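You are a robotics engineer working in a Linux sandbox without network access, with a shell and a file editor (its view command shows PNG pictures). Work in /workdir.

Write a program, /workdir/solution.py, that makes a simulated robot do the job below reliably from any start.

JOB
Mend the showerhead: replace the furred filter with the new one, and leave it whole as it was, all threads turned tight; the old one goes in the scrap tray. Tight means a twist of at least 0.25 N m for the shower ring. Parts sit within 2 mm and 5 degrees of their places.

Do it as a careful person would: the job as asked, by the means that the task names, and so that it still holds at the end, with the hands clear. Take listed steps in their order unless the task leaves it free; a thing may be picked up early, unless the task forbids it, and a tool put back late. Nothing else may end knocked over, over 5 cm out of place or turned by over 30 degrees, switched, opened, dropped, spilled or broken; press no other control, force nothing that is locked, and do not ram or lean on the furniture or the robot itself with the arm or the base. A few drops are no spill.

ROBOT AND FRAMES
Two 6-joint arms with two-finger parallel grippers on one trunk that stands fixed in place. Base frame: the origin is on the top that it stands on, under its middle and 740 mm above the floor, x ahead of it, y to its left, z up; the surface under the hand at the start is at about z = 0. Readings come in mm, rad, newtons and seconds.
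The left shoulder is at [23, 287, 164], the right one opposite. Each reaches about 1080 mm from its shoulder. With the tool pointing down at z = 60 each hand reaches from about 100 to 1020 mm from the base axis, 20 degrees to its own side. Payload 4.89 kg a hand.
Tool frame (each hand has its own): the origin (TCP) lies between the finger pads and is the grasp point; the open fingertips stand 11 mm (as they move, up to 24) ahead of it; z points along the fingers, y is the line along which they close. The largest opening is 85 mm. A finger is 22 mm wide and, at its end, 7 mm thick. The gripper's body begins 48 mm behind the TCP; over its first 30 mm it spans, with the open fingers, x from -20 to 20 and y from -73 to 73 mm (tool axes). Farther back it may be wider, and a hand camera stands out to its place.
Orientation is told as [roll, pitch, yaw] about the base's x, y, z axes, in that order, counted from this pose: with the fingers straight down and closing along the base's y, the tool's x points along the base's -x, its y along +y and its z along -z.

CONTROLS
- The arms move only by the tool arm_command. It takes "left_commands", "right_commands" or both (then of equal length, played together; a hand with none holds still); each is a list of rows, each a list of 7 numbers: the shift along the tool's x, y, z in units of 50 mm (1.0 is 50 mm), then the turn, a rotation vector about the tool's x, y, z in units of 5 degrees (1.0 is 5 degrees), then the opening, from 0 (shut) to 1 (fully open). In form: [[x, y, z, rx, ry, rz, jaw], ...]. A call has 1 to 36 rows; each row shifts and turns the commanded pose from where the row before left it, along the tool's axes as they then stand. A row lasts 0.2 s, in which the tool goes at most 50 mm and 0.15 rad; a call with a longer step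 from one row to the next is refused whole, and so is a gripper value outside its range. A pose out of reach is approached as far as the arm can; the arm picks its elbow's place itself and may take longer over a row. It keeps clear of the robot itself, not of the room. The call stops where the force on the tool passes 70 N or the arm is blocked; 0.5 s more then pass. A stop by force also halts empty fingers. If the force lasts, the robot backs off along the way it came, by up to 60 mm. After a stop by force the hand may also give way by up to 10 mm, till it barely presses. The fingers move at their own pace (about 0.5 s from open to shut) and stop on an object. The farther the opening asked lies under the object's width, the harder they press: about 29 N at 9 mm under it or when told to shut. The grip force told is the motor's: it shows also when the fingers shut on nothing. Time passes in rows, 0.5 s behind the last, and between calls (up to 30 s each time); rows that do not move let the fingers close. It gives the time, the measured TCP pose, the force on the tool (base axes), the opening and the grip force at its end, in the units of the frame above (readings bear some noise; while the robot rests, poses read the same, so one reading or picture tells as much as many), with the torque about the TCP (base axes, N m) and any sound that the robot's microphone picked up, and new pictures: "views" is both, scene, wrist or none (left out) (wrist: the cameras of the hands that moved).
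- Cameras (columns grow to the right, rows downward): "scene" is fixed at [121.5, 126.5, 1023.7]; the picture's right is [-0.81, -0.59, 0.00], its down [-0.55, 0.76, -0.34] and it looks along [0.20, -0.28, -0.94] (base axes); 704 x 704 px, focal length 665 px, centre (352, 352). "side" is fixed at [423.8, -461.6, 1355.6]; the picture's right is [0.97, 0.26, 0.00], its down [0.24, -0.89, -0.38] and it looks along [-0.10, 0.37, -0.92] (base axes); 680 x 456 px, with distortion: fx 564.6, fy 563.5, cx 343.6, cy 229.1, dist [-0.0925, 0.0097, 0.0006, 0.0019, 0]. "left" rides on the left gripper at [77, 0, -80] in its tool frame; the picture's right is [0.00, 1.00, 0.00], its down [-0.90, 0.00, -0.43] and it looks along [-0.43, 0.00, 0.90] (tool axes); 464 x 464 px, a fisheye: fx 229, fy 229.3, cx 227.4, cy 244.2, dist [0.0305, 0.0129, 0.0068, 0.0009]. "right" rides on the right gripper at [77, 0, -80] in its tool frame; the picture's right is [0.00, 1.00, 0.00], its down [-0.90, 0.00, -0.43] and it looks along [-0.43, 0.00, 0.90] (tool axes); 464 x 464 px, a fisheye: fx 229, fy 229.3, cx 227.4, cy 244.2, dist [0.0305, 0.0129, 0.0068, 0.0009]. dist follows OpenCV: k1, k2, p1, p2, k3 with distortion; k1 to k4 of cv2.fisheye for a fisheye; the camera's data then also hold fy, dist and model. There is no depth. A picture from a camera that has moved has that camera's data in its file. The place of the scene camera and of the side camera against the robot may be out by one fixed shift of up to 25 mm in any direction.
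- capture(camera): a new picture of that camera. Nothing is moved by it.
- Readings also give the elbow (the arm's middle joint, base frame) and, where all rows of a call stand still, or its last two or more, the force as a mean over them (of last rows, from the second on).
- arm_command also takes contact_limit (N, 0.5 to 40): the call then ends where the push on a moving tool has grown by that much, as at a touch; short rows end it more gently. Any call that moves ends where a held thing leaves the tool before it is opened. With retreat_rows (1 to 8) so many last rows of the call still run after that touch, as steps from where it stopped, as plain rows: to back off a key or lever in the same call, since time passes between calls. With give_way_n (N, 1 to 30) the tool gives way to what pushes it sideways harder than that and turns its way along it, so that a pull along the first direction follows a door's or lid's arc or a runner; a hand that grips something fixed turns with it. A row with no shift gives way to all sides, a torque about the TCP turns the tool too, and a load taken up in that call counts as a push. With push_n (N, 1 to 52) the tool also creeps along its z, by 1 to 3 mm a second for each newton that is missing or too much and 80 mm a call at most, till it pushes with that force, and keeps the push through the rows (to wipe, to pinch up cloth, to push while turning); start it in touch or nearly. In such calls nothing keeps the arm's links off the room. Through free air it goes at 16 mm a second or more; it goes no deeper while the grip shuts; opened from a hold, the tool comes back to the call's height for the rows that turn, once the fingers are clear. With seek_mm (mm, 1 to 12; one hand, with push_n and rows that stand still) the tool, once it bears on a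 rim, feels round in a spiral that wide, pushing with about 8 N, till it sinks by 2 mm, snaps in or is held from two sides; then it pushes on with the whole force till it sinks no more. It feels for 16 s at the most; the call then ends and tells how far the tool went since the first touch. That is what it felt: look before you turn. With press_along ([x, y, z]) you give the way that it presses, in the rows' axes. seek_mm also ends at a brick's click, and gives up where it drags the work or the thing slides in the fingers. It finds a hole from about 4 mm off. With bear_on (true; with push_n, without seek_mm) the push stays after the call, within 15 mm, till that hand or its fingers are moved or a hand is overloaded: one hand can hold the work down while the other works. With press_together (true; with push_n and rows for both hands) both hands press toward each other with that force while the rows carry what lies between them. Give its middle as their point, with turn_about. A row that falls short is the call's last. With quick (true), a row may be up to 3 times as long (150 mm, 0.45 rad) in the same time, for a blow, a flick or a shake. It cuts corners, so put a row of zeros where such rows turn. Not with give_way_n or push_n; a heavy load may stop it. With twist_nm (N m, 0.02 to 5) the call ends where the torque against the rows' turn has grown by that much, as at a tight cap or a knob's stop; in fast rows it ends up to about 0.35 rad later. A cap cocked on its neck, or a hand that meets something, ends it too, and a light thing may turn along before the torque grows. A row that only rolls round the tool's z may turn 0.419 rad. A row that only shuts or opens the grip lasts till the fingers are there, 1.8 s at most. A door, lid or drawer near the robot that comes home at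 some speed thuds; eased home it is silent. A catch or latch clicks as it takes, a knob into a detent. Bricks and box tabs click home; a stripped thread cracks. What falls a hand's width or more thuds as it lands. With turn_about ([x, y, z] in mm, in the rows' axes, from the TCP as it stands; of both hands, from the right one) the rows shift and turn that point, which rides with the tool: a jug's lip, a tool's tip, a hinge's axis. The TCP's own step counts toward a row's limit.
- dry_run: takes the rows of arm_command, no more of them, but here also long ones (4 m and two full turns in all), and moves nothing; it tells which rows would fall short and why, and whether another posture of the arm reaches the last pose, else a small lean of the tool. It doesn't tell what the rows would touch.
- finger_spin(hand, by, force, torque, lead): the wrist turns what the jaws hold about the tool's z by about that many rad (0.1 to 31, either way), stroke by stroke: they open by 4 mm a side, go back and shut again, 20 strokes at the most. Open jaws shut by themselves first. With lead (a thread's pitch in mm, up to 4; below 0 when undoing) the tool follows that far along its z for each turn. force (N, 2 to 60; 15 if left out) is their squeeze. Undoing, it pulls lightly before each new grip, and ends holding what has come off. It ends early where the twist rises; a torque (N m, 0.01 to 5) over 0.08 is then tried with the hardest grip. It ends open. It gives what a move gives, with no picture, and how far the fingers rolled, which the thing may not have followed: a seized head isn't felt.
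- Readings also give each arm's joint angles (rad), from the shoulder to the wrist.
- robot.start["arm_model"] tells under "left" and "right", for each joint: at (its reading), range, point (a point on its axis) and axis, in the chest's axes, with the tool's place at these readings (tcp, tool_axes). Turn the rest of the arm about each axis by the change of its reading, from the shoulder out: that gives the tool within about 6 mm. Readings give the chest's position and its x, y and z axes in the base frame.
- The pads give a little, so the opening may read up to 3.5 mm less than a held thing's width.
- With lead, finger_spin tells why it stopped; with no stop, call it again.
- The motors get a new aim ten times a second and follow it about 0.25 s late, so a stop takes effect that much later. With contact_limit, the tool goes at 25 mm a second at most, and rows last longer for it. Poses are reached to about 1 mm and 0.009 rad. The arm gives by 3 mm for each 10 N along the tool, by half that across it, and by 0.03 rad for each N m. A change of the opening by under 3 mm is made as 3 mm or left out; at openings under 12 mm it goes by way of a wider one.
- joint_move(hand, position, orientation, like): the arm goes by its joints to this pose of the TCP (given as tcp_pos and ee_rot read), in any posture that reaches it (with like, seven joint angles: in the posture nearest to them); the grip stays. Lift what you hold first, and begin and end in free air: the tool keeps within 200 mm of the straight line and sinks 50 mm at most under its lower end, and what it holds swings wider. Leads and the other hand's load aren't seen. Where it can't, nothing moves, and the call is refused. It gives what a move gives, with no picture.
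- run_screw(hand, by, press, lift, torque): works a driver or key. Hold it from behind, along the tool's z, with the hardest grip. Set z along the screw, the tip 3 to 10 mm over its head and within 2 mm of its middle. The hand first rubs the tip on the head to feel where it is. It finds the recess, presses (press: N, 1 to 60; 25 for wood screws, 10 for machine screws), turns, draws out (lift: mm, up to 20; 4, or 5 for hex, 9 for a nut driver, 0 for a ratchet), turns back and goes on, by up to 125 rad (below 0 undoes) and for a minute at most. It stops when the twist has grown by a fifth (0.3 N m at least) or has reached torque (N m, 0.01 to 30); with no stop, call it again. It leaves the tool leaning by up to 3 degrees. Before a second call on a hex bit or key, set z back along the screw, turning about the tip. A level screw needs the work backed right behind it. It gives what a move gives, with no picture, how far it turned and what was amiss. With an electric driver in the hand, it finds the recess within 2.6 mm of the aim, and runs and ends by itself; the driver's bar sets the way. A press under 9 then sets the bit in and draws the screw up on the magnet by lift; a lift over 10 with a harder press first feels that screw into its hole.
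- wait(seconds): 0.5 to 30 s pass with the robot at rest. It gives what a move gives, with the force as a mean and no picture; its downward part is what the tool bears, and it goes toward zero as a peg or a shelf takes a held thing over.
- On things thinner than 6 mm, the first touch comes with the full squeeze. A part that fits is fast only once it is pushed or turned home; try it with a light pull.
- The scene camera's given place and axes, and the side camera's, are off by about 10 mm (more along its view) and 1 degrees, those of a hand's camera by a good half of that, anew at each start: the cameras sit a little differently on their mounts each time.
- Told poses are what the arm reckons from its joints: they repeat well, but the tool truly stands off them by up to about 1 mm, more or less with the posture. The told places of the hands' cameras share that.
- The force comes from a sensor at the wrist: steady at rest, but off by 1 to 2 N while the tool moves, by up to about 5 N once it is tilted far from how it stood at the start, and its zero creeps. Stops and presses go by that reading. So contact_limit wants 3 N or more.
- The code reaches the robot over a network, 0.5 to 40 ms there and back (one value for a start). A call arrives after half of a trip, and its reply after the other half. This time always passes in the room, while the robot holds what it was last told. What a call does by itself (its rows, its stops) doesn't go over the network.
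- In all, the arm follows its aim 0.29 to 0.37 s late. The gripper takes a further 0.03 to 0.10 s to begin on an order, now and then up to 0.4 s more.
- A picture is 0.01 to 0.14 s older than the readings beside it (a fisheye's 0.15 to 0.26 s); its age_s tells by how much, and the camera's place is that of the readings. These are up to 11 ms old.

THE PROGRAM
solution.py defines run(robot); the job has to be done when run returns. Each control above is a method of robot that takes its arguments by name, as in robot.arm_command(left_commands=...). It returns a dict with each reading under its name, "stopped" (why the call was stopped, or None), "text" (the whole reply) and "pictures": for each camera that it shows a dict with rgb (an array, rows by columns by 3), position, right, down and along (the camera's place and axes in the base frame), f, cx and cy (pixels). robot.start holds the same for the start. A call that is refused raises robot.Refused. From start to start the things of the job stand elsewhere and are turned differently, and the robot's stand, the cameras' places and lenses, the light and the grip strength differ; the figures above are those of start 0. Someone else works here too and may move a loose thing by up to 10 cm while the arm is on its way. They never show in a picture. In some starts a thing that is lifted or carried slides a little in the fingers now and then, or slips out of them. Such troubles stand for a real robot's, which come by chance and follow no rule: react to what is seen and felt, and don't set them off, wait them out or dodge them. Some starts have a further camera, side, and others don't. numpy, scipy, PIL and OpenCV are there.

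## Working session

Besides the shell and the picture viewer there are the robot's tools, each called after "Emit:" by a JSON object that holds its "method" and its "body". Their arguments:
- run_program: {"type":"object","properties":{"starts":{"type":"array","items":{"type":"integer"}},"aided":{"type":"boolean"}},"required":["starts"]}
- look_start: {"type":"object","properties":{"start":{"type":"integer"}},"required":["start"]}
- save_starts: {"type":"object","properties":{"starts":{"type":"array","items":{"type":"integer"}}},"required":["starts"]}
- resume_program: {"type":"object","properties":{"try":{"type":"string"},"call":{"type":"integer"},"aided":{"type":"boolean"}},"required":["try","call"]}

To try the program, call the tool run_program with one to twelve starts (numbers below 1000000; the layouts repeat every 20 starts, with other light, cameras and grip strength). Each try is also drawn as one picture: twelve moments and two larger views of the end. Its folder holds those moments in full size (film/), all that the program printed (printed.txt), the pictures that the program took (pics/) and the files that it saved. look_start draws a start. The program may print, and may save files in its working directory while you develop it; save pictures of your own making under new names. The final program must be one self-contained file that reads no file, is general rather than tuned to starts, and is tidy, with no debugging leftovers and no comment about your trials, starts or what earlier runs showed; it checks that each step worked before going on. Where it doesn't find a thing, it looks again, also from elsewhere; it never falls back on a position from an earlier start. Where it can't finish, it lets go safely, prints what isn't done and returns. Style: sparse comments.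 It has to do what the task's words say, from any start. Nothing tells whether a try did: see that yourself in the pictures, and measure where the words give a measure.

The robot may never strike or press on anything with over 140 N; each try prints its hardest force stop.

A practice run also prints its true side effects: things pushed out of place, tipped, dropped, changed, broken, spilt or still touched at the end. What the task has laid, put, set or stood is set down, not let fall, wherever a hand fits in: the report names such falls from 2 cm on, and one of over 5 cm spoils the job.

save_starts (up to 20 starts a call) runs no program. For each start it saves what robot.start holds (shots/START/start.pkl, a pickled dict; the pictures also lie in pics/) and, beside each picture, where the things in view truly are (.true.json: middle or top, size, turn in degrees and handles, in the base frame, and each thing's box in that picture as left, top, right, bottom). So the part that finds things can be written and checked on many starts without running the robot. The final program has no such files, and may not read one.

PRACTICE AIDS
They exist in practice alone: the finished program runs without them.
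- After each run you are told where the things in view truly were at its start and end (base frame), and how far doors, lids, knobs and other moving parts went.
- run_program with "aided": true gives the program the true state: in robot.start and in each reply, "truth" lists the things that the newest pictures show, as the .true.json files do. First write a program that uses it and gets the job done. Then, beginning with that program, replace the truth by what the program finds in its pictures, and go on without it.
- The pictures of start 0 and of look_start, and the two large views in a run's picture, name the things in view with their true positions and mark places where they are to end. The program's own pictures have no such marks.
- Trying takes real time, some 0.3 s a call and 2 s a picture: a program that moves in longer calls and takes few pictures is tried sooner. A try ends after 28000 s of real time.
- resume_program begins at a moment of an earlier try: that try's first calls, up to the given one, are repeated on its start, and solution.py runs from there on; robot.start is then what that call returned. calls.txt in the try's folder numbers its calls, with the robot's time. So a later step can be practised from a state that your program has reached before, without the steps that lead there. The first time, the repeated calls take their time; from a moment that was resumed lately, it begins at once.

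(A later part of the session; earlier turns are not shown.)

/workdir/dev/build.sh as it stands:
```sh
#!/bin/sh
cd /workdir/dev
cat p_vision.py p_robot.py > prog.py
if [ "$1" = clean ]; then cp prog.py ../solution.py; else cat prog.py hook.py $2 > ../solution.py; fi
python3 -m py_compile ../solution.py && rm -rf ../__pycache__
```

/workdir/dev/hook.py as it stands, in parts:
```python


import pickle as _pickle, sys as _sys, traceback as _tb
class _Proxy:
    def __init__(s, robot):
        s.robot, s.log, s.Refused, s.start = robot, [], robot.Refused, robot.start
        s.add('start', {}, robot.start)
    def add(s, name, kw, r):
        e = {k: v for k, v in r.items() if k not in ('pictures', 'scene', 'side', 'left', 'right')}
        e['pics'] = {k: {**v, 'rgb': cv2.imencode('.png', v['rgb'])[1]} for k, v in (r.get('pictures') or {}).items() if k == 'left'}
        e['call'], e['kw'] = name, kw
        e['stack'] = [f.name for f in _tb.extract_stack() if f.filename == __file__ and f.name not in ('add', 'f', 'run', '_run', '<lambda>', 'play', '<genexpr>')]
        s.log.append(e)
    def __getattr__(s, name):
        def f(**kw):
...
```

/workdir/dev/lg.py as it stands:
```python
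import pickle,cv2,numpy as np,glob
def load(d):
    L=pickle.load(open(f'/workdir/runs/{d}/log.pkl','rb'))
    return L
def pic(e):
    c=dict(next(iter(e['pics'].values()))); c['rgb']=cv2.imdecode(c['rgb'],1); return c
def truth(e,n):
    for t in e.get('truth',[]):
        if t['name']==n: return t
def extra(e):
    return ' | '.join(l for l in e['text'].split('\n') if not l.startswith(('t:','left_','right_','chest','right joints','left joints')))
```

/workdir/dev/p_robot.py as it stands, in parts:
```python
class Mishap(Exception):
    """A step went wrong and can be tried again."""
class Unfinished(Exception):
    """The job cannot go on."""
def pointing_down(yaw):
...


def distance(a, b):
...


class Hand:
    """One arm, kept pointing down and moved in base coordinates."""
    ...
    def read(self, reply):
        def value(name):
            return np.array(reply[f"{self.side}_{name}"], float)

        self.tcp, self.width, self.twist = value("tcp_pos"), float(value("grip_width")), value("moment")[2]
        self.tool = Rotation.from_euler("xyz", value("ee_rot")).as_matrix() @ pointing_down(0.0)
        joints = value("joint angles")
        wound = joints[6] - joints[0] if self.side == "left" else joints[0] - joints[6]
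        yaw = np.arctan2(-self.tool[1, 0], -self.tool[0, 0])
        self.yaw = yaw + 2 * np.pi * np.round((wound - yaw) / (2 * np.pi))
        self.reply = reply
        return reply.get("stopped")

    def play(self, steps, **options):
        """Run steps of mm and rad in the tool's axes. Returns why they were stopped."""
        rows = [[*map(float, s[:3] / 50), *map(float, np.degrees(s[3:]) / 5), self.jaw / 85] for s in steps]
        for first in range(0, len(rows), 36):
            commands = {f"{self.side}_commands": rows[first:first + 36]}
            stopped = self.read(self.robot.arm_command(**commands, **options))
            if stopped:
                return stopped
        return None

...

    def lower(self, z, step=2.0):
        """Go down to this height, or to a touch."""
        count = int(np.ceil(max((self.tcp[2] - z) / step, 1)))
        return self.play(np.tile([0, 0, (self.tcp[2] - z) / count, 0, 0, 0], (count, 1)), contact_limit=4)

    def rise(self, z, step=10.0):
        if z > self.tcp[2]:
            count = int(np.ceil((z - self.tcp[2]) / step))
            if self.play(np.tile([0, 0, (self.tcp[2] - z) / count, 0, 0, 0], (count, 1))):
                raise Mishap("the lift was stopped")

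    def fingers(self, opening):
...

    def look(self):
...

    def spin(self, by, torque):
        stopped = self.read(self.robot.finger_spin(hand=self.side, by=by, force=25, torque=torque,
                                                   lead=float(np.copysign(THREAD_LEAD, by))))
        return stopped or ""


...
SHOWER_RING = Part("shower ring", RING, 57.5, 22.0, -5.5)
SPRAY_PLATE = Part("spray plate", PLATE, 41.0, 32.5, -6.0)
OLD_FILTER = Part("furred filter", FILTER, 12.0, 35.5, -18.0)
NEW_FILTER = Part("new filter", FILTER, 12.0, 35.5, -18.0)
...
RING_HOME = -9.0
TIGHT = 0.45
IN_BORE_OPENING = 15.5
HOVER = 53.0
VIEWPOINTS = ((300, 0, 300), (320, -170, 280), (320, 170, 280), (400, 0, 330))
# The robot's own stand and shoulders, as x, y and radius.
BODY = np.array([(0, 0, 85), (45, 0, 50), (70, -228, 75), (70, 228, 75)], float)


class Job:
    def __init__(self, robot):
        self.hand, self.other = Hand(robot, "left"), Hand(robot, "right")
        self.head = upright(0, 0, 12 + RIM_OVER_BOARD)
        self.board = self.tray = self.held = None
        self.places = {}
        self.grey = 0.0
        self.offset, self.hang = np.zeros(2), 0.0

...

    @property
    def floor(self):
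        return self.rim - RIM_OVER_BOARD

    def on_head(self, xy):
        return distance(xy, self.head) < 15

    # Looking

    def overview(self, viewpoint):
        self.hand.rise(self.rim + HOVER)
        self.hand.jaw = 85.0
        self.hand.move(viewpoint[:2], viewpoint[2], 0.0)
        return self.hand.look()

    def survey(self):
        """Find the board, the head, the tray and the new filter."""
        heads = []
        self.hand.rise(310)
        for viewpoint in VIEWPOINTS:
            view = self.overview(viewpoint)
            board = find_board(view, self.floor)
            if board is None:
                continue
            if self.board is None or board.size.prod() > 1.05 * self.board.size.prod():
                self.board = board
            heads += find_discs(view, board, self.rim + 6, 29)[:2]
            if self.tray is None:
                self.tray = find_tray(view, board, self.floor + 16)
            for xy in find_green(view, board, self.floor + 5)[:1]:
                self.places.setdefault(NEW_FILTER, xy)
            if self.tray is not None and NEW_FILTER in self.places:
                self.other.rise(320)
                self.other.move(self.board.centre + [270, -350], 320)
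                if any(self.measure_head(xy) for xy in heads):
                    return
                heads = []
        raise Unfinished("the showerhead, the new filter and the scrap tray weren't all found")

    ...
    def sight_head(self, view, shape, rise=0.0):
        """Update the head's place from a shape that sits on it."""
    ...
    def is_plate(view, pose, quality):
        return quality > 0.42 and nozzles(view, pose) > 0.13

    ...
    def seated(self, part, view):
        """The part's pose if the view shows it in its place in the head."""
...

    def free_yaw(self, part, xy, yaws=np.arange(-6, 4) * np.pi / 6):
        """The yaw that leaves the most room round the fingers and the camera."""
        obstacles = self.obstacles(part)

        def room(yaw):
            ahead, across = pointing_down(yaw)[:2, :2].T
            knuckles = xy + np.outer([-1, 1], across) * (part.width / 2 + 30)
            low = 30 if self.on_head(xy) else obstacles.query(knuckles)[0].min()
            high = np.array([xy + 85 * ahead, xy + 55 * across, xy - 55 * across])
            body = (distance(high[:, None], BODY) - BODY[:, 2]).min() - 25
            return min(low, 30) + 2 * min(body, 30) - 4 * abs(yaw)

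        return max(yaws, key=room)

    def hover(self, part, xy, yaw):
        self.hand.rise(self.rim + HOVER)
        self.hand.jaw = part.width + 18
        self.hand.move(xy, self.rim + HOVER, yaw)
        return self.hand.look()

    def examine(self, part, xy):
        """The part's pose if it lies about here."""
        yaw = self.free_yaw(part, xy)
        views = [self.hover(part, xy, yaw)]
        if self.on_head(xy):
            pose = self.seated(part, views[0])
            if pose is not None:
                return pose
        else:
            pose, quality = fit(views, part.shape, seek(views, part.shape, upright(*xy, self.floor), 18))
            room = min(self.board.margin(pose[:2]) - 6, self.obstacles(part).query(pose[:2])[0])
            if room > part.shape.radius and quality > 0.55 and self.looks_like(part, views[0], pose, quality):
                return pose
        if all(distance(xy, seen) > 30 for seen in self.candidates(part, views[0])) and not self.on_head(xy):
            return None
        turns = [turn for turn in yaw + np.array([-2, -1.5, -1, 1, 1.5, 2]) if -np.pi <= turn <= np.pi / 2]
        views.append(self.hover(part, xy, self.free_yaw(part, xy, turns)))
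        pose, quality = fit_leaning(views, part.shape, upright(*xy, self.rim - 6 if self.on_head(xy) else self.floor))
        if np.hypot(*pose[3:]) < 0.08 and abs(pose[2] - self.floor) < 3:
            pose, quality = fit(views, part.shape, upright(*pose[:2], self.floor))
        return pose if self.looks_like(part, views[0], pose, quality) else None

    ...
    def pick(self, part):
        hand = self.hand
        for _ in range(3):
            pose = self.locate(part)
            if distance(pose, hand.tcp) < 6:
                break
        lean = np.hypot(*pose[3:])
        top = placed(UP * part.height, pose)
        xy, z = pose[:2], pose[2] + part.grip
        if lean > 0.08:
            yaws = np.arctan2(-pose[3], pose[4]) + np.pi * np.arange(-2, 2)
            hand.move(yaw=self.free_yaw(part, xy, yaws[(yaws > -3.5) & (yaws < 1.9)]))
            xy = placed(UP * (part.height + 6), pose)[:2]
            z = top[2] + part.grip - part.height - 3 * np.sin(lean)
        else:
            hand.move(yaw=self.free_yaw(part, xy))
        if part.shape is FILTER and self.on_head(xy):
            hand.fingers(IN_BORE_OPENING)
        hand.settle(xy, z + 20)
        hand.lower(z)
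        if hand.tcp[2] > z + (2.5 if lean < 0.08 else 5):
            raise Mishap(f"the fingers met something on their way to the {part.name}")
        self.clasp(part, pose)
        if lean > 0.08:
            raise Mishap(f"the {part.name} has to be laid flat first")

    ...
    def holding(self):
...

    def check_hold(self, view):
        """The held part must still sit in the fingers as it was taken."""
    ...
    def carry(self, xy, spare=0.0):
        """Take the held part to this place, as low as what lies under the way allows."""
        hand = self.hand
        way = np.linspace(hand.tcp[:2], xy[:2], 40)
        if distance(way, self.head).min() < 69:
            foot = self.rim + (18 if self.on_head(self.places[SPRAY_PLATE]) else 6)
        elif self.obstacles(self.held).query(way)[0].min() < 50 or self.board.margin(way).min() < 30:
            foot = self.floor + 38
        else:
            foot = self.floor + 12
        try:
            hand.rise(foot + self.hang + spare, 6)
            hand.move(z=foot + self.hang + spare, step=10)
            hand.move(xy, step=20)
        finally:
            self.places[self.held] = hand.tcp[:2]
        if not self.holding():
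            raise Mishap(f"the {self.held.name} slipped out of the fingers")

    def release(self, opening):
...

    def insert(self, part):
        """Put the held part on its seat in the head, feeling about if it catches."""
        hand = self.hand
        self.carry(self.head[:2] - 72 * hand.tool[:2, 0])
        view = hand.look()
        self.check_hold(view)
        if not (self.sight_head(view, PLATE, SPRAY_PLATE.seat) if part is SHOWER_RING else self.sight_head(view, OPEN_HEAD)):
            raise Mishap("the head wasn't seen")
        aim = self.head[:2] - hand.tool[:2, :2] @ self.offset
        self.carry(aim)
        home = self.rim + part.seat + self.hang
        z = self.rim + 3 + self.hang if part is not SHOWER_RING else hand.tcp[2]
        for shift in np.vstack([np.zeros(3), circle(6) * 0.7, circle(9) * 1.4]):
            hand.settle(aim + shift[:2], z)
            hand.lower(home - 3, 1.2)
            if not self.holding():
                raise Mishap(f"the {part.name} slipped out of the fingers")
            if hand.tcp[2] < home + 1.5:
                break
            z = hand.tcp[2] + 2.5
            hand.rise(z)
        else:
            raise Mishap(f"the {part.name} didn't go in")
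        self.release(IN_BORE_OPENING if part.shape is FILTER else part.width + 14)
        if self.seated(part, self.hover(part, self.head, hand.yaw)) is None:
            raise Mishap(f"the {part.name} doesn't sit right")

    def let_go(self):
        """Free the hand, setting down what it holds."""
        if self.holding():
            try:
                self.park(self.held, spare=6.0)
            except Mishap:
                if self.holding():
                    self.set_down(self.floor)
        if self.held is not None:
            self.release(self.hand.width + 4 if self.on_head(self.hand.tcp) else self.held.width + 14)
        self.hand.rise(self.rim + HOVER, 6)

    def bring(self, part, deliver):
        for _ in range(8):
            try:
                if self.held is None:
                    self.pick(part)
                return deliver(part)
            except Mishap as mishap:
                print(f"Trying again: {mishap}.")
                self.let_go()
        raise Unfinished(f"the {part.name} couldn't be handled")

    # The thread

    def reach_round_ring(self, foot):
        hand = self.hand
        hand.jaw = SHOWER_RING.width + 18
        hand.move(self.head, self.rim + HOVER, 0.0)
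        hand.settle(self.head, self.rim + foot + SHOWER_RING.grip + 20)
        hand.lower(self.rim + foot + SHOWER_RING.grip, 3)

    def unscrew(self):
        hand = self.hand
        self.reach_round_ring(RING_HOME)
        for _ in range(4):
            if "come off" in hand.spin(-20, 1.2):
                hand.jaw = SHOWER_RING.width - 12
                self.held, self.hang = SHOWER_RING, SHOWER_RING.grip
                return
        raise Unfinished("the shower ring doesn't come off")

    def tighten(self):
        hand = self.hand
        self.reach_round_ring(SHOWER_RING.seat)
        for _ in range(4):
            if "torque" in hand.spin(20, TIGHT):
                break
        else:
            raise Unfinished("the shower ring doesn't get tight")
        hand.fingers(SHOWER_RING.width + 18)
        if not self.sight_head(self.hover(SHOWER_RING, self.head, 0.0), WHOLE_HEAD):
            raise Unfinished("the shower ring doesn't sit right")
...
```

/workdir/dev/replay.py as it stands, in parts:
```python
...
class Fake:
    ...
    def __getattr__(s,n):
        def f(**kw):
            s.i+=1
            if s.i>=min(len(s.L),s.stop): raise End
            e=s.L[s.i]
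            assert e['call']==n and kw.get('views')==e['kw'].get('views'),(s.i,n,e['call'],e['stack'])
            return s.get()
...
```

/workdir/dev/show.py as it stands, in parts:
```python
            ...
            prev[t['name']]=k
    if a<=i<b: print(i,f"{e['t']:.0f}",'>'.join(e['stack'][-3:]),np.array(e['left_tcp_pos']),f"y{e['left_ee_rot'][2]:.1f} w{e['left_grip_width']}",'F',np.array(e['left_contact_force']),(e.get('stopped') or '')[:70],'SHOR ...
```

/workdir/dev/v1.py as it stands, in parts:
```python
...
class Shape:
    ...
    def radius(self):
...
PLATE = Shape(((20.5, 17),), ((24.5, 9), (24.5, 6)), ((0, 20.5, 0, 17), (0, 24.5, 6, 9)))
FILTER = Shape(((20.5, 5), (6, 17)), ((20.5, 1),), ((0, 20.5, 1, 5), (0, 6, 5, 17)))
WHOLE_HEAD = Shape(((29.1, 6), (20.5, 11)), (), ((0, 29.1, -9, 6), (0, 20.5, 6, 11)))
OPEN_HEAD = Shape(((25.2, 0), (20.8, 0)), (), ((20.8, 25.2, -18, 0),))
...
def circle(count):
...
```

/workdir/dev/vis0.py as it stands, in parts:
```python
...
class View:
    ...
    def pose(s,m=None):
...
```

```bash
cd /workdir/dev; cat e5.py; python3 - <<'EOF'
import re
s=open('p_robot.py').read()
def rep(a,b,cnt=1):
    global s
    assert s.count(a)>=1, a
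    if cnt==1: assert s.count(a)==1, (a,s.count(a))
    s=s.replace(a,b)

rep('''self.tcp, self.width, self.twist = value("tcp_pos"), float(value("grip_width")), value("moment")[2]''',
    '''self.tcp, self.width = value("tcp_pos"), float(value("grip_width"))''')
a=s.index('    def play(self'); b=s.index('    def lower(self')
s=s[:a]+'''    def commands(self, steps, opening):
        """Rows from steps of mm and rad in the tool's axes."""
        rows = [[*map(float, s[:3] / 50), *map(float, np.degrees(s[3:]) / 5), opening / 85] for s in steps]
        return {f"{self.side}_commands": rows}

    def play(self, steps, **options):
        """Returns why the steps were stopped, if they were."""
        for first in range(0, len(steps), 36):
            stopped = self.read(self.robot.arm_command(**self.commands(steps[first:first + 36], self.jaw), **options))
            if stopped:
                return stopped
        return None

    def line(self, goal, yaw, count):
        turn = yaw - self.yaw
        steps = np.zeros((count, 6))
        for k in range(count):
            steps[k, :3] = (goal - self.tcp) @ pointing_down(self.yaw + turn * k / count) / count
        steps[:, 5] = -turn / count
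        lean = Rotation.from_matrix(self.tool.T @ pointing_down(self.yaw)).as_rotvec()
        steps[0, 3:5] = np.clip(lean[:2], -0.05, 0.05)
        return steps

    def reaches(self, xy, z, yaw, depth, opening):
        """Whether the hand can get there, and then down by this depth."""
        steps = np.vstack([self.line(np.array([*xy[:2], z]), yaw, 12), [[0, 0, depth / 2, 0, 0, 0]] * 2])
        return "every row is in reach" in self.robot.dry_run(**self.commands(steps, opening))["text"]

    def move(self, xy=None, z=None, yaw=None, step=30.0):
        goal = np.array([*(self.tcp[:2] if xy is None else xy[:2]), self.tcp[2] if z is None else z])
        yaw = self.yaw if yaw is None else yaw
        count = int(np.ceil(max(np.linalg.norm(goal - self.tcp) / step, abs(yaw - self.yaw) / 0.13, 1)))
        if self.play(self.line(goal, yaw, count)) or np.linalg.norm(goal - self.tcp) > 12 or abs(yaw - self.yaw) > 0.15:
            raise Mishap("the hand didn't get where it was sent")

    def settle(self, xy, z):
        self.move(xy, z, step=10)
        for _ in range(2):
            if distance(self.tcp, xy) > 0.45:
                self.move(0.3 * self.tcp[:2] + 0.7 * xy[:2])

'''+s[b:]
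rep("        if z > self.tcp[2]:\n","        if z > self.tcp[2] + 1:\n")
rep('''    def spin(self, by, torque):''','''    def rock(self, turn):
        """Turn about the tool's axis with a light push."""
        self.play(np.tile([0, 0, 0, 0, 0, turn / 5], (5, 1)), push_n=5)

    def spin(self, by, torque):''')
rep('''# The robot's own stand and shoulders, as x, y and radius.
BODY = np.array([(0, 0, 85), (45, 0, 50), (70, -228, 75), (70, 228, 75)], float)
''','''# The idle arm leans back, so that the working arm reaches the whole board.
IDLE_WAY = ((330, -300, 340), (40, -190, 700))
''')
rep('''        self.places = {}
''','''        self.places, self.failed_yaws = {}, []
''')
rep('''        self.hand.rise(310)
        for viewpoint in VIEWPOINTS:
            view = self.overview(viewpoint)
            board''','''        self.hand.rise(310)
        for viewpoint in VIEWPOINTS:
            view = self.overview(viewpoint)
            board''')
rep('''                self.other.rise(320)
                self.other.move(self.board.centre + [270, -350], 320)
''','')
rep('''    # Looking
''','''    def clear_idle_arm(self):
        self.other.rise(IDLE_WAY[0][2])
        for *xy, z in IDLE_WAY:
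            self.other.move(xy, z, 0.0)

    # Looking
''')
rep("return quality > 0.42 and nozzles","return quality > 0.25 and nozzles")
a=s.index('    def free_yaw(self'); b=s.index('    def hover(self')
s=s[:a]+'''    def free_yaw(self, part, xy, yaws=np.arange(-6, 4) * np.pi / 6):
        """Of the yaws that the arm reaches here, the one that leaves the most room round the fingers."""
        obstacles = self.obstacles(part)
        depth = self.rim + HOVER - part.grip - (self.rim + part.seat if self.on_head(xy) else self.floor)

        def merit(yaw):
            knuckles = xy + np.outer([-1, 1], pointing_down(yaw)[:2, 1]) * (part.width / 2 + 30)
            room = 30 if self.on_head(xy) else min(obstacles.query(knuckles)[0].min(), 30)
            return room - 4 * abs(yaw) - 1.5 * sum(abs(yaw - failed) < 0.2 for failed in self.failed_yaws)

        self.hand.rise(self.rim + HOVER)
        return next((yaw for yaw in sorted(yaws, key=merit, reverse=True)
                     if self.hand.reaches(xy, self.rim + HOVER, yaw, depth + 8, part.width + 24)), None)

'''+s[b:]
rep('''        yaw = self.free_yaw(part, xy)
        views''','''        yaw = self.free_yaw(part, xy)
        if yaw is None:
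            return None
        views''')
rep('''        lean = np.hypot(*pose[3:])
        top =''','''        lean = np.hypot(*pose[3:])
        if part is SHOWER_RING and self.on_head(pose) and lean < 0.08:
            return self.unscrew()
        top =''')
rep('''            foot = self.rim + (18 if self.on_head(self.places[SPRAY_PLATE]) else 6)''',
    '''            foot = self.rim + (17 if self.held is not SPRAY_PLATE and self.on_head(self.places[SPRAY_PLATE]) else 6)''')
rep('''            hand.rise(foot + self.hang + spare, 6)
            hand.move(z=foot + self.hang + spare, step=10)
''','''            if abs(foot + self.hang + spare - hand.tcp[2]) > 1.5:
                hand.move(z=foot + self.hang + spare, step=7)
''')
a=s.index('    def insert(self'); b=s.index('    def let_go(self')
s=s[:a]+'''    def insert(self, part):
        """Put the held part on its seat in the head."""
        hand = self.hand
        self.carry(self.head[:2] - 72 * hand.tool[:2, 0])
        view = hand.look()
        self.check_hold(view)
        if not (self.sight_head(view, PLATE, SPRAY_PLATE.seat) if part is SHOWER_RING else self.sight_head(view, OPEN_HEAD)):
            raise Mishap("the head wasn't seen")
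        aim = self.head[:2] - hand.tool[:2, :2] @ self.offset
        self.carry(aim)
        home = self.rim + part.seat + self.hang
        (self.feel_for_thread if part is SHOWER_RING else self.feel_for_bore)(aim, home)
        if not self.holding():
            raise Mishap(f"the {part.name} slipped out of the fingers")
        if hand.tcp[2] > home + 1.5:
            raise Mishap(f"the {part.name} didn't go in")
        self.release(IN_BORE_OPENING if part.shape is FILTER else part.width + 14)
        if self.seated(part, self.hover(part, self.head, hand.yaw)) is None:
            raise Mishap(f"the {part.name} doesn't sit right")

    def feel_for_bore(self, aim, home):
        hand = self.hand
        z = self.rim + 3 + self.hang
        for shift in np.vstack([np.zeros(3), circle(6) * 0.7, circle(9) * 1.4]):
            hand.rise(z)
            hand.settle(aim + shift[:2], z)
            hand.lower(home - 3, 1.2)
            if hand.tcp[2] < home + 1.5 or not self.holding():
                return
            z = hand.tcp[2] + 2.5

    def feel_for_thread(self, aim, home):
        hand = self.hand
        hand.settle(aim, hand.tcp[2])
        hand.lower(home - 3, 1.2)
        for turn in (-0.5, 0.5) * 3:
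            if hand.tcp[2] < home + 1 or hand.tcp[2] > home + 8 or not self.holding():
                return
            hand.rock(turn)

'''+s[b:]
a=s.index('    def bring(self')
s=s[:a]+'''    def bring(self, part, deliver):
        self.failed_yaws = []
        for _ in range(8):
            try:
                self.pick(part)
                return deliver(part)
            except Mishap as mishap:
                print(f"Trying again: {mishap}.")
                self.failed_yaws.append(self.hand.yaw)
                self.let_go()
        raise Unfinished(f"the {part.name} couldn't be handled")

    # The thread

    def reach_round_ring(self, foot):
        hand = self.hand
        hand.jaw = SHOWER_RING.width + 18
        hand.move(self.head, self.rim + HOVER, 0.0)
        hand.settle(self.head, self.rim + foot + SHOWER_RING.grip + 20)
        hand.lower(self.rim + foot + SHOWER_RING.grip, 3)

    def unscrew(self):
        hand = self.hand
        self.reach_round_ring(RING_HOME)
        if not any("come off" in hand.spin(-20, 1.2) for _ in range(2)):
            hand.fingers(SHOWER_RING.width + 18)
            raise Mishap("the shower ring didn't come off")
        hand.jaw = SHOWER_RING.width - 12
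        self.held, self.hang, self.offset = SHOWER_RING, SHOWER_RING.grip, np.zeros(2)

    def screw_on(self, ring):
        hand = self.hand
        self.insert(ring)
        self.reach_round_ring(ring.seat)
        tight = any("torque" in hand.spin(20, TIGHT) for _ in range(2))
        hand.fingers(ring.width + 18)
        if not tight:
            raise Mishap("the shower ring didn't get tight")
        if not any(self.sight_head(self.hover(ring, self.head, yaw), WHOLE_HEAD) for yaw in (0, -np.pi / 2, -np.pi)):
            raise Mishap("the shower ring didn't run down its thread")


def run(robot):
    job = Job(robot)
    steps = [
        ("make room", job.clear_idle_arm),
        ("find the parts", job.survey),
        ("take the ring off", lambda: job.bring(SHOWER_RING, job.park)),
        ("take the spray plate out", lambda: job.bring(SPRAY_PLATE, job.park)),
        ("scrap the furred filter", lambda: job.bring(OLD_FILTER, job.discard)),
        ("fit the new filter", lambda: job.bring(NEW_FILTER, job.insert)),
        ("fit the spray plate", lambda: job.bring(SPRAY_PLATE, job.insert)),
        ("screw the ring on tight", lambda: job.bring(SHOWER_RING, job.screw_on)),
    ]
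    try:
        while steps:
            steps[0][1]()
            steps.pop(0)
        print("The showerhead is mended.")
    except (Unfinished, Mishap, robot.Refused) as trouble:
        print(f"Stopped: {trouble}. Not done: {', '.join(name for name, _ in steps)}.")
    try:
        job.let_go()
        job.hand.rise(job.rim + 200, 20)
    except (Mishap, robot.Refused) as trouble:
        print(f"The hand may not be clear: {trouble}.")
'''
open('p_robot.py','w').write(s)
EOF
sed -i 's/def f(\*\*kw):/def f(**kw):/' hook.py; sed -i "s/^    if a<=i<b: print/    if a<=i<b and 'left_tcp_pos' not in e: print(i,e['call'],e['text'][:90])\n    elif a<=i<b: print/" show.py; cat replay.py; ./build.sh
```

```text
def run(robot):
    L, R = Hand(robot, "left"), Hand(robot, "right")
    out = {}
    L.rise(310); L.move((300, 100), 300, 0.0); L.move((300, 100), 105, 0.0)
    R.rise(330)
    for park in ((140, -190, 690), (40, -190, 700)):
        try: R.move(park[:2], park[2], 0.0)
        except Mishap as m: print(m, R.reply['text'][-200:])
        print(park, R.tcp, R.reply['right_joint angles'], R.reply['right_elbow'])
        for x in (80, 130, 180, 230, 400):
            for y in (-370, -320, -270, -200, -130, -60, 20):
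                for yaw in (0, -np.pi / 2, -np.pi):
                    d = (np.array([x, y, 105]) - L.tcp) @ L.tool / 50
                    rows = [[0, 0, 0, 0, 0, float(-np.degrees(yaw) / 10), 0.4]] * 2
                    d = (np.array([x, y, 105]) - L.tcp) @ pointing_down(yaw) / 50
                    rows += [[*map(float, d), 0, 0, 0, 0.4], [0, 0, 1.3, 0, 0, 0, 0.4]]
                    r = robot.dry_run(left_commands=rows)
                    out[park, x, y, round(yaw, 1)] = r
    import pickle; pickle.dump(out, open('dry.pkl', 'wb'))

"""python3 replay.py RUN [from to] [module]: re-run the program on logged replies, printing vision results."""
import sys, importlib, numpy as np, cv2
from lg import *
np.set_printoptions(precision=2,suppress=True,linewidth=200)
class End(BaseException): pass
class Fake:
    class Refused(Exception): pass
    def __init__(s,L,stop): s.L,s.i,s.stop=L,0,stop; s.start=s.get()
    def get(s):
        e=dict(s.L[s.i]); e['pictures']={k:{**v,'rgb':cv2.imdecode(v['rgb'],1)} for k,v in e['pics'].items()}; return e
    def __getattr__(s,n):
        def f(**kw):
            s.i+=1
            if s.i>=min(len(s.L),s.stop): raise End
            e=s.L[s.i]
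            assert e['call']==n and kw.get('views')==e['kw'].get('views'),(s.i,n,e['call'],e['stack'])
            return s.get()
        return f
def replay(run,a=0,b=10**6,mod='prog',names=('fit_leaning','nozzles','face_colour','find_tray','find_discs','find_green','calibrate','fit')):
    P=importlib.import_module(mod); L=load(run); R=Fake(L,b); depth=[0]; rec=[]; jobs=[]
    shapes={id(getattr(P,n)):n for n in ('RING','PLATE','FILTER','WHOLE_HEAD','OPEN_HEAD')}
    def wrap(n):
        g=getattr(P,n); g=getattr(g,'orig',g)
        def f(*x,**k):
            depth[0]+=1
            try: r=g(*x,**k)
            finally: depth[0]-=1
            if depth[0]==0:
                who=sys._getframe(1).f_code.co_name; rec.append((R.i,who,n,x,r))
                if R.i>=a: print('  ',R.i,who,n,shapes.get(id(x[1]),'') if len(x)>1 else '',(r[0],round(float(r[1]),2)) if isinstance(r,tuple) else np.array(r) if r is not None else None)
            return r
        f.orig=g; setattr(P,n,f)
    for n in names: wrap(n)
    J=getattr(P.Job,'orig',P.Job)
    def mk(r): jobs.append(J(r)); return jobs[0]
    mk.orig=J; P.Job=mk
    try: P.run(R)
    except End: pass
    return P,L,rec,jobs[0]
if __name__=='__main__':
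    replay(sys.argv[1],int(sys.argv[2]) if len(sys.argv)>2 else 0,int(sys.argv[3]) if len(sys.argv)>3 else 10**6,*sys.argv[4:5])
```

Emit:
{"method": "run_program", "body": {"starts": [51,52], "aided": true}}

```text
start 51: the program ran to its end; ended at 357 s after 158 calls; force stops 0; side effects: none; picture: runs/013_start51/film.png
truly, at the start (base frame, mm): filter middle [196.0, -251.0, 21.0], turned -53.0 degrees; spray plate middle [300.0, -80.0, 55.0], turned -90.0 degrees; shower ring middle [300.0, -80.0, 50.0], turned -90.0 degrees; scrap top [380.0, 190.0, 16.0], turned -90.0 degrees; showerhead leaflet middle [628.0, -61.0, 133.0], turned -90.0 degrees; scrap tray middle [380.0, 190.0, 23.0], turned -90.0 degrees; blue work board middle [350.0, -50.0, 16.0], turned -90.0 degrees; showerhead middle [300.0, -4.0, 32.0], turned -90.0 degrees; letter box door of flat 7 middle [262.0, -646.0, 267.0], turned to 0.0 degrees (shut 0.0, open 88.0)
truly, at the end (base frame, mm): filter middle [299.0, -78.0, 43.0], turned -54.0 degrees; spray plate middle [299.0, -78.0, 55.0], turned -91.0 degrees; shower ring middle [299.0, -78.0, 50.0], turned 22.0 degrees; furred filter middle [382.0, 190.0, 25.0], turned -90.0 degrees; scrap top [380.0, 190.0, 16.0], turned -90.0 degrees; showerhead middle [299.0, -1.0, 32.0], turned -90.0 degrees; blue work board middle [350.0, -50.0, 16.0], turned -90.0 degrees; showerhead leaflet middle [628.0, -61.0, 133.0], turned -90.0 degrees; scrap tray middle [380.0, 190.0, 23.0], turned -90.0 degrees
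truly, parts that move: letter box door of flat 7 turns from 0 (shut) to 88 (open) degrees: 0 at the start, 0 to 0 on the way, 0 at the end
The showerhead is mended.

start 52: the program ran to its end; ended at 378 s after 166 calls; force stops 0; side effects: none; picture: runs/013_start52/film.png
truly, at the start (base frame, mm): filter middle [85.0, -137.0, 19.0], turned -96.0 degrees; spray plate middle [200.0, -30.0, 55.0], turned -90.0 degrees; shower ring middle [200.0, -30.0, 50.0], turned -90.0 degrees; scrap top [280.0, 240.0, 16.0], turned -90.0 degrees; showerhead leaflet middle [541.0, -12.0, 133.0], turned -91.0 degrees; scrap tray middle [280.0, 240.0, 23.0], turned -90.0 degrees
truly, at the end (base frame, mm): spray plate middle [200.0, -28.0, 55.0], turned -83.0 degrees; shower ring middle [199.0, -28.0, 50.0], turned 24.0 degrees; furred filter middle [281.0, 242.0, 25.0], turned -90.0 degrees; scrap top [280.0, 240.0, 16.0], turned -90.0 degrees; showerhead middle [200.0, 48.0, 32.0], turned -91.0 degrees; blue work board middle [250.0, 0.0, 16.0], turned -90.0 degrees; scrap tray middle [280.0, 240.0, 23.0], turned -90.0 degrees; showerhead leaflet middle [541.0, -12.0, 133.0], turned -91.0 degrees
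Trying again: the new filter has to be laid flat first.
The showerhead is mended.
```

```bash
cd /workdir/dev; cat > hd.py <<'EOF'
import sys
from lg import *
np.set_printoptions(precision=1,suppress=True,linewidth=220)
for run in sys.argv[1:]:
    L=load(run); prev=None; print(run)
    for i,e in enumerate(L):
        T={t['name']:t for t in e.get('truth',[])}
        if 'showerhead' not in T or 'left_tcp_pos' not in e: continue
        p=T.get('spray plate'); r=T.get('shower ring')
        k=(tuple(T['showerhead']['centre'][:2]),T['showerhead']['yaw'],p and p['yaw'])
        if k!=prev or 'spin' in e['stack'] or 'rock' in e['stack']: print(' ',i,'>'.join(e['stack'][-3:]),np.array(e['left_tcp_pos']),'head',k[:2],'plate',p and (p['centre'],p['yaw']),'ring',r and (r['centre'],r['yaw']),(e.get('stopped') or '')[:40],e.get('fingers rolled',''))
        prev=k
EOF
python3 hd.py 013_start51 013_start52 | cut -c1-230
```

```text
013_start51
  0 __init__ [543.5 139.8 271.1] head ((300.0, -4.0), -90.0) plate ([300.0, -80.0, 55.0], -90.0) ring ([300.0, -80.0, 50.0], -90.0)  
  32 pick>unscrew>spin [299.8 -79.5  75.3] head ((299.0, -3.0), -90.0) plate ([299.0, -80.0, 55.0], -90.0) ring ([300.0, -80.0, 60.0], 9.0) it has come off its thread and is still  -14.312
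  100 insert>feel_for_bore>lower [299.8 -80.5  70.3] head ((299.0, -4.0), -90.0) plate ([407.0, -29.0, 21.0], -90.0) ring ([360.0, -195.0, 20.0], 9.0) stopped in row 21 (left hand): the force 
  143 insert>feel_for_thread>rock [298.9 -79.3  71.1] head ((300.0, -3.0), -90.0) plate ([298.0, -79.0, 55.0], -91.0) ring ([299.0, -79.0, 56.0], 38.0)  
  144 insert>feel_for_thread>rock [299.4 -79.2  68.8] head ((300.0, -3.0), -90.0) plate ([299.0, -79.0, 55.0], -91.0) ring ([299.0, -79.0, 54.0], 10.0)  
  153 bring>screw_on>spin [299.  -79.1  66.7] head ((299.0, -1.0), -90.0) plate ([299.0, -78.0, 55.0], -91.0) ring ([299.0, -78.0, 50.0], 22.0) the twist at the wrist rose to the torqu 11.956
013_start52
  4 survey>overview>move [300.    0.2 300.3] head ((200.0, 46.0), -90.0) plate ([200.0, -30.0, 55.0], -90.0) ring ([200.0, -30.0, 50.0], -90.0)  
  23 survey>measure_head>lower [200.4 -30.6  88. ] head ((200.0, 47.0), -90.0) plate ([200.0, -30.0, 55.0], -90.0) ring ([200.0, -30.0, 50.0], -90.0) stopped in row 16 (left hand): the force 
  31 pick>unscrew>spin [199.3 -29.9  76.4] head ((199.0, 47.0), -90.0) plate ([199.0, -30.0, 55.0], -90.0) ring ([200.0, -30.0, 60.0], 8.0) it has come off its thread and is still  -14.312
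  53 park>set_down>lower [ 223.9 -209.1   43.8] head ((199.0, 47.0), -90.0) plate ([224.0, -209.0, 21.0], -83.0) ring ([271.0, -112.0, 20.0], 4.0) stopped in row 10 (left hand): the force 
  54 set_down>release>fingers [ 223.9 -209.1   43.7] head ((199.0, 47.0), -90.0) plate ([224.0, -209.0, 21.0], -82.0) ring ([271.0, -112.0, 20.0], 4.0)  
  111 insert>release>fingers [200.  -29.6  68.9] head ((200.0, 47.0), -90.0) plate ([224.0, -209.0, 21.0], -82.0) ring ([271.0, -112.0, 20.0], 4.0)  
  151 insert>feel_for_thread>rock [200.  -29.1  71. ] head ((200.0, 47.0), -90.0) plate ([200.0, -29.0, 55.0], -83.0) ring ([200.0, -29.0, 56.0], 40.0)  
  152 insert>feel_for_thread>rock [200.6 -29.5  69.8] head ((200.0, 47.0), -90.0) plate ([201.0, -29.0, 55.0], -83.0) ring ([200.0, -29.0, 54.0], 12.0)  
  161 bring>screw_on>spin [198.6 -29.1  65.4] head ((200.0, 48.0), -91.0) plate ([200.0, -28.0, 55.0], -83.0) ring ([199.0, -28.0, 50.0], 24.0) the twist at the wrist rose to the torqu 12.095
```

View /workdir/runs/013_start52/film.png

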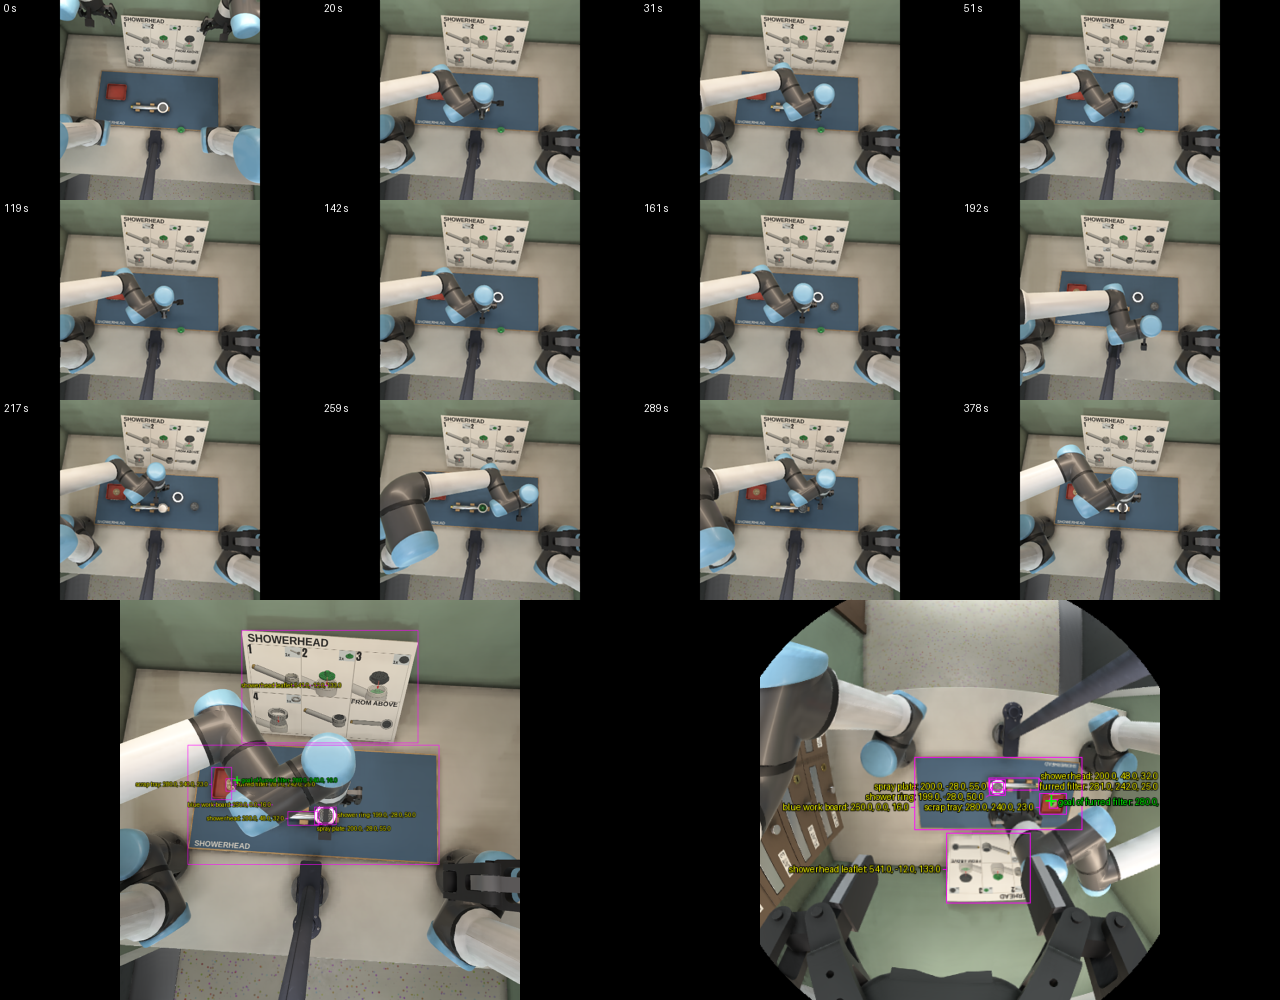

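```bash
cd /workdir/dev; python3 show.py 013_start52 0 5 | cut -c1-200; python3 show.py 013_start52 31 58 | cut -c1-200; python3 - <<'EOF'
from lg import *
L=load('013_start52')
for i in list(range(46,55)):
    e=L[i]
    if 'left_ee_rot' in e: print(i,e['left_ee_rot'],e['left_joint angles'],[ (t['centre'],t['yaw'],t['tilt']) for t in e.get('truth',[]) if t['name']=='spray plate'])
print(L[3]['right_elbow'],L[3]['right_joint angles'],L[3]['right_tcp_pos'])
print([e['text'] for e in L if e['call']=='dry_run' and 'every row' not in e['text']])
print(L[161]['text'])
EOF
```

```text
0 0 __init__ [502.8 248.7 348.7] y0.0 w85.3 F [ 0.2 -0.1  0.2]    filter(85,-137,19)t43 plate(200,-30,55)t0 ring(200,-30,50)t0 tray(280,240,23)t0
1 2 clear_idle_arm>rise [502.8 248.7 348.7] y0.0 w85.3 F [ 0.3 -0.2 -0.1]    
2 4 clear_idle_arm>move [502.8 248.6 348.7] y0.0 w85.3 F [ 0.1 -0.2  0. ]    
3 8 clear_idle_arm>move [502.8 248.7 348.6] y0.0 w85.3 F [ 0.  -0.1 -0.2]    
4 10 survey>overview>move [300.    0.2 300.3] y0.0 w85.3 F [-0.3  0.1 -0.6]    showerhead(200,46,32)t0
31 119 pick>unscrew>spin [199.3 -29.9  76.4] y1.7 w58.0 F [ 0.3  0.  -1. ] it has come off its thread and is still held   filter(85,-137,19)t40 plate(199,-30,55)t0 ring(200,-30,60)t0 showerhead(199,47
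32 120 park>carry>move [198.7 -29.7  91. ] y1.7 w58.0 F [ 0.2  0.  -1.1]    ring(199,-30,75)t1
33 122 park>carry>move [247.1 -84.7  91.2] y1.7 w58.0 F [-0.3 -0.1 -0.6]    ring(248,-85,75)t1
34 123 park>carry>move [247.3 -84.6  72.1] y1.7 w58.0 F [ 0.2 -0.1 -0.3]    ring(247,-85,56)t1
35 124 park>carry>move [ 270.8 -111.9   71.9] y1.7 w58.0 F [-0.4  0.4 -0.2]    ring(271,-112,56)t1
36 126 park>set_down>lower [ 270.6 -112.    48.2] y1.7 w57.5 F [ 0.4 -0.1  0. ]    ring(271,-112,32)t1
37 128 park>set_down>lower [ 270.7 -111.8   35.6] y1.7 w57.5 F [-0.3  0.2  0.8] stopped in row 9 (left hand): the force on the tool changed by as much   ring(271,-112,20)t1
38 130 set_down>release>fingers [ 270.7 -111.8   35.6] y1.7 w72.0 F [-0.3  0.2  0.2]    ring(271,-112,20)t0
39 133 set_down>release>rise [ 270.6 -111.6  105.3] y1.7 w72.0 F [ 0.   0.2 -0.5]    
40 dry_run every row is in reach
41 137 examine>hover>move [200.2 -30.1 105. ] y0.0 w59.2 F [ 0.3 -0.3 -0.2]    
42 137 examine>hover>look [200.3 -30.2 105. ] y0.0 w59.2 F [0.3 0.  0. ]    
43 dry_run every row is in reach
44 138 bring>pick>move [200.3 -30.2 105. ] y-0.0 w59.2 F [ 0.3 -0.1 -0.2]    
45 139 pick>settle>move [199.1 -29.1  99. ] y-0.0 w58.8 F [0.  0.1 0.5]    
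46 142 bring>pick>lower [199.1 -29.1  77.7] y-0.0 w59.2 F [-0.3 -0.2  0.3]    
47 144 pick>clasp>fingers [199.  -29.   77.8] y-0.0 w40.7 F [-0.1  0.1  1. ]    plate(199,-29,55)t0
48 145 park>carry>move [199.  -29.   90.1] y-0.0 w40.7 F [ 0.1  0.3 -0.5]    plate(199,-29,67)t1
49 146 park>carry>move [ 208.6 -100.8   89.6] y-0.0 w40.7 F [ 0.3  0.8 -0.2]    plate(209,-101,67)t1
50 148 park>carry>move [ 209.2 -100.7   82. ] y-0.0 w40.7 F [-0.1  0.3  0.1]    plate(209,-100,59)t0
51 150 park>carry>move [ 223.8 -209.    81.2] y-0.0 w40.7 F [-0.2  0.6 -0.3]    plate(224,-209,58)t0
52 151 park>set_down>lower [ 224.  -209.4   58.3] y-0.0 w40.7 F [0.  0.  0.6]    plate(224,-209,36)t0
53 154 park>set_down>lower [ 223.9 -209.1   43.8] y-0.0 w40.5 F [0.4 0.3 0.8] stopped in row 10 (left hand): the force on the tool changed by as muc   plate(224,-209,21)t0
54 156 set_down>release>fingers [ 223.9 -209.1   43.7] y-0.0 w55.2 F [0.4 0.1 0.4]    
55 158 set_down>release>rise [ 224.4 -209.   105.6] y-0.0 w55.2 F [0.1 0.1 0. ]    
56 dry_run every row is in reach
57 161 examine>hover>move [199.3 -30.  104.5] y-0.0 w30.4 F [-0.2 -0.5 -0.2]    
46 [0.007, -0.005, -0.003] [0.986, 0.148, 0.0, 2.162, 2.307, 1.58, 0.983] [([199.0, -30.0, 55.0], -90.0, 0)]
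47 [0.007, -0.005, -0.003] [0.986, 0.148, 0.0, 2.162, 2.307, 1.578, 0.983] [([199.0, -29.0, 55.0], -90.0, 0)]
48 [-0.002, 0.004, -0.004] [0.979, 0.12, 0.0, 2.154, 2.276, 1.567, 0.976] [([199.0, -29.0, 67.0], -90.0, 1)]
49 [-0.002, 0.004, -0.004] [1.042, 0.276, 0.0, 1.958, 2.234, 1.567, 1.037] [([209.0, -101.0, 67.0], -90.0, 1)]
50 [-0.002, -0.005, -0.004] [1.044, 0.288, 0.0, 1.969, 2.258, 1.574, 1.04] [([209.0, -100.0, 59.0], -90.0, 0)]
51 [0.007, 0.004, -0.004] [1.108, 0.51, 0.0, 1.628, 2.131, 1.571, 1.105] [([224.0, -209.0, 58.0], -90.0, 0)]
52 [0.005, 0.003, -0.004] [1.108, 0.541, 0.0, 1.649, 2.183, 1.571, 1.105] [([224.0, -209.0, 36.0], -90.0, 0)]
53 [0.005, 0.003, -0.004] [1.108, 0.56, 0.0, 1.662, 2.215, 1.571, 1.105] [([224.0, -209.0, 21.0], -83.0, 0)]
54 [0.005, 0.003, -0.004] [1.108, 0.56, 0.0, 1.662, 2.215, 1.571, 1.105] [([224.0, -209.0, 21.0], -82.0, 0)]
[18.8, -476.9, 582.9] [1.04, -0.166, 0.0, 0.581, 0.417, 1.574, 1.04] [40.6, -189.6, 699.9]
[]
t: 367.9
left_tcp_pos: [198.6, -29.1, 65.4]
left_ee_rot: [0.004, 0.0, -1.965]
left_contact_force: [0.2, 0.1, 0.2]
left_mean force: [0.16, 0.04, 0.09]
left_moment: [0.01, 0.05, -0.02]
left_grip_width: 70.8
left_grasp_force: 0.0
left_joint angles: [0.983, 0.169, 0.0, 2.182, 2.354, 1.573, -0.983]
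left_elbow: [93.8, 356.9, 583.1]
right_tcp_pos: [40.8, -189.2, 699.9]
right_ee_rot: [0.0, 0.0, 0.0]
right_contact_force: [-0.5, -0.4, -0.3]
right_mean force: [-0.49, -0.47, -0.45]
right_moment: [0.09, -0.08, 0.01]
right_grip_width: 85.3
right_grasp_force: 0.0
right_joint angles: [1.037, -0.164, 0.0, 0.578, 0.415, 1.571, 1.037]
right_elbow: [19.1, -475.9, 583.0]
chest position: [0.1, -0.0, 164.0]
chest axes: [[1.0, 0.0, 0.0], [0.0, 1.0, 0.0], [0.0, 0.0, 1.0]]
fingers rolled: 12.095
strokes: 6
stopped: the twist at the wrist rose to the torque asked for
```

```bash
cd /workdir; ls runs/013_start52 runs/013_start52/film | head -40; python3 - <<'EOF'
import cv2,numpy as np,glob
im=cv2.imread('start0/pics/000_scene.png')
f=sorted(glob.glob('runs/013_start52/film/*'))
a=cv2.imread(f[0]); print(a.shape,f[0])
h,w=a.shape[:2]
c=a[int(h*0.04):int(h*0.38),int(w*0.28):int(w*0.76)]
c=cv2.resize(c,None,fx=900/c.shape[1],fy=900/c.shape[1],interpolation=cv2.INTER_CUBIC)
cv2.imwrite('/tmp/a.png',c)
EOF
```

```text
runs/013_start52:
calls.txt
film
film.png
log.pkl
pics
printed.txt
solution.py

runs/013_start52/film:
00_0s.png
01_20s.png
02_31s.png
03_51s.png
04_119s.png
05_142s.png
06_161s.png
07_192s.png
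08_217s.png
09_259s.png
10_289s.png
11_378s.png
(400, 640, 3) runs/013_start52/film/00_0s.png
```

View /tmp/a.png

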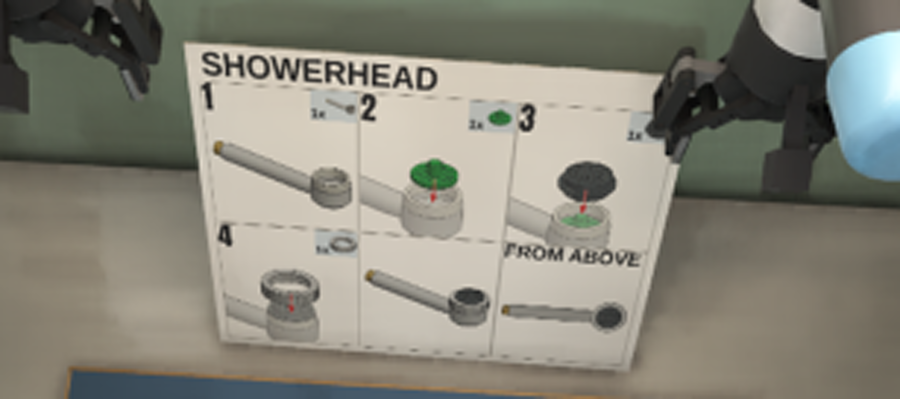

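```bash
cd /workdir; tail -8 runs/013_start51/calls.txt | cut -c1-200; cd dev; cat > e7.py <<'EOF'


def run(robot):
    h = Hand(robot, 'left'); h.jaw = 0
    def t(tag):
        T = {t['name']: t for t in h.reply.get('truth', [])}
        r = T.get('shower ring'); s = T.get('showerhead')
        print(tag, 'yaw', round(np.degrees(h.yaw), 1), 'w', h.width, 'Mz', h.reply['left_moment'][2], 'ring', r and (r['centre'][2], r['yaw']), 'head', s and s['yaw'], (h.reply['stopped'] or '')[:30], h.reply.get('sound', ''))
    h.play(np.zeros((5, 6)), views='wrist'); t('grip')
    for k in range(12):
        h.play(np.array([[0, 0, 0, 0, 0, 0.012], [0]*6, [0]*6]), views='wrist'); t(k)
        if abs(h.reply['left_moment'][2]) > 1.2: break
    for k in range(20):
        h.play(np.array([[0, 0, 0, 0, 0, -0.016], [0]*6, [0]*6]), views='wrist'); t(-k)
EOF
cat p_vision.py p_robot.py e7.py > ../solution.py
```

```text
151 294.2 s arm_command
152 296.3 s arm_command
153 347.0 s finger_spin
154 348.7 s arm_command
155 350.1 s arm_command
156 354.0 s arm_command
157 354.9 s arm_command
158 357.1 s arm_command
```

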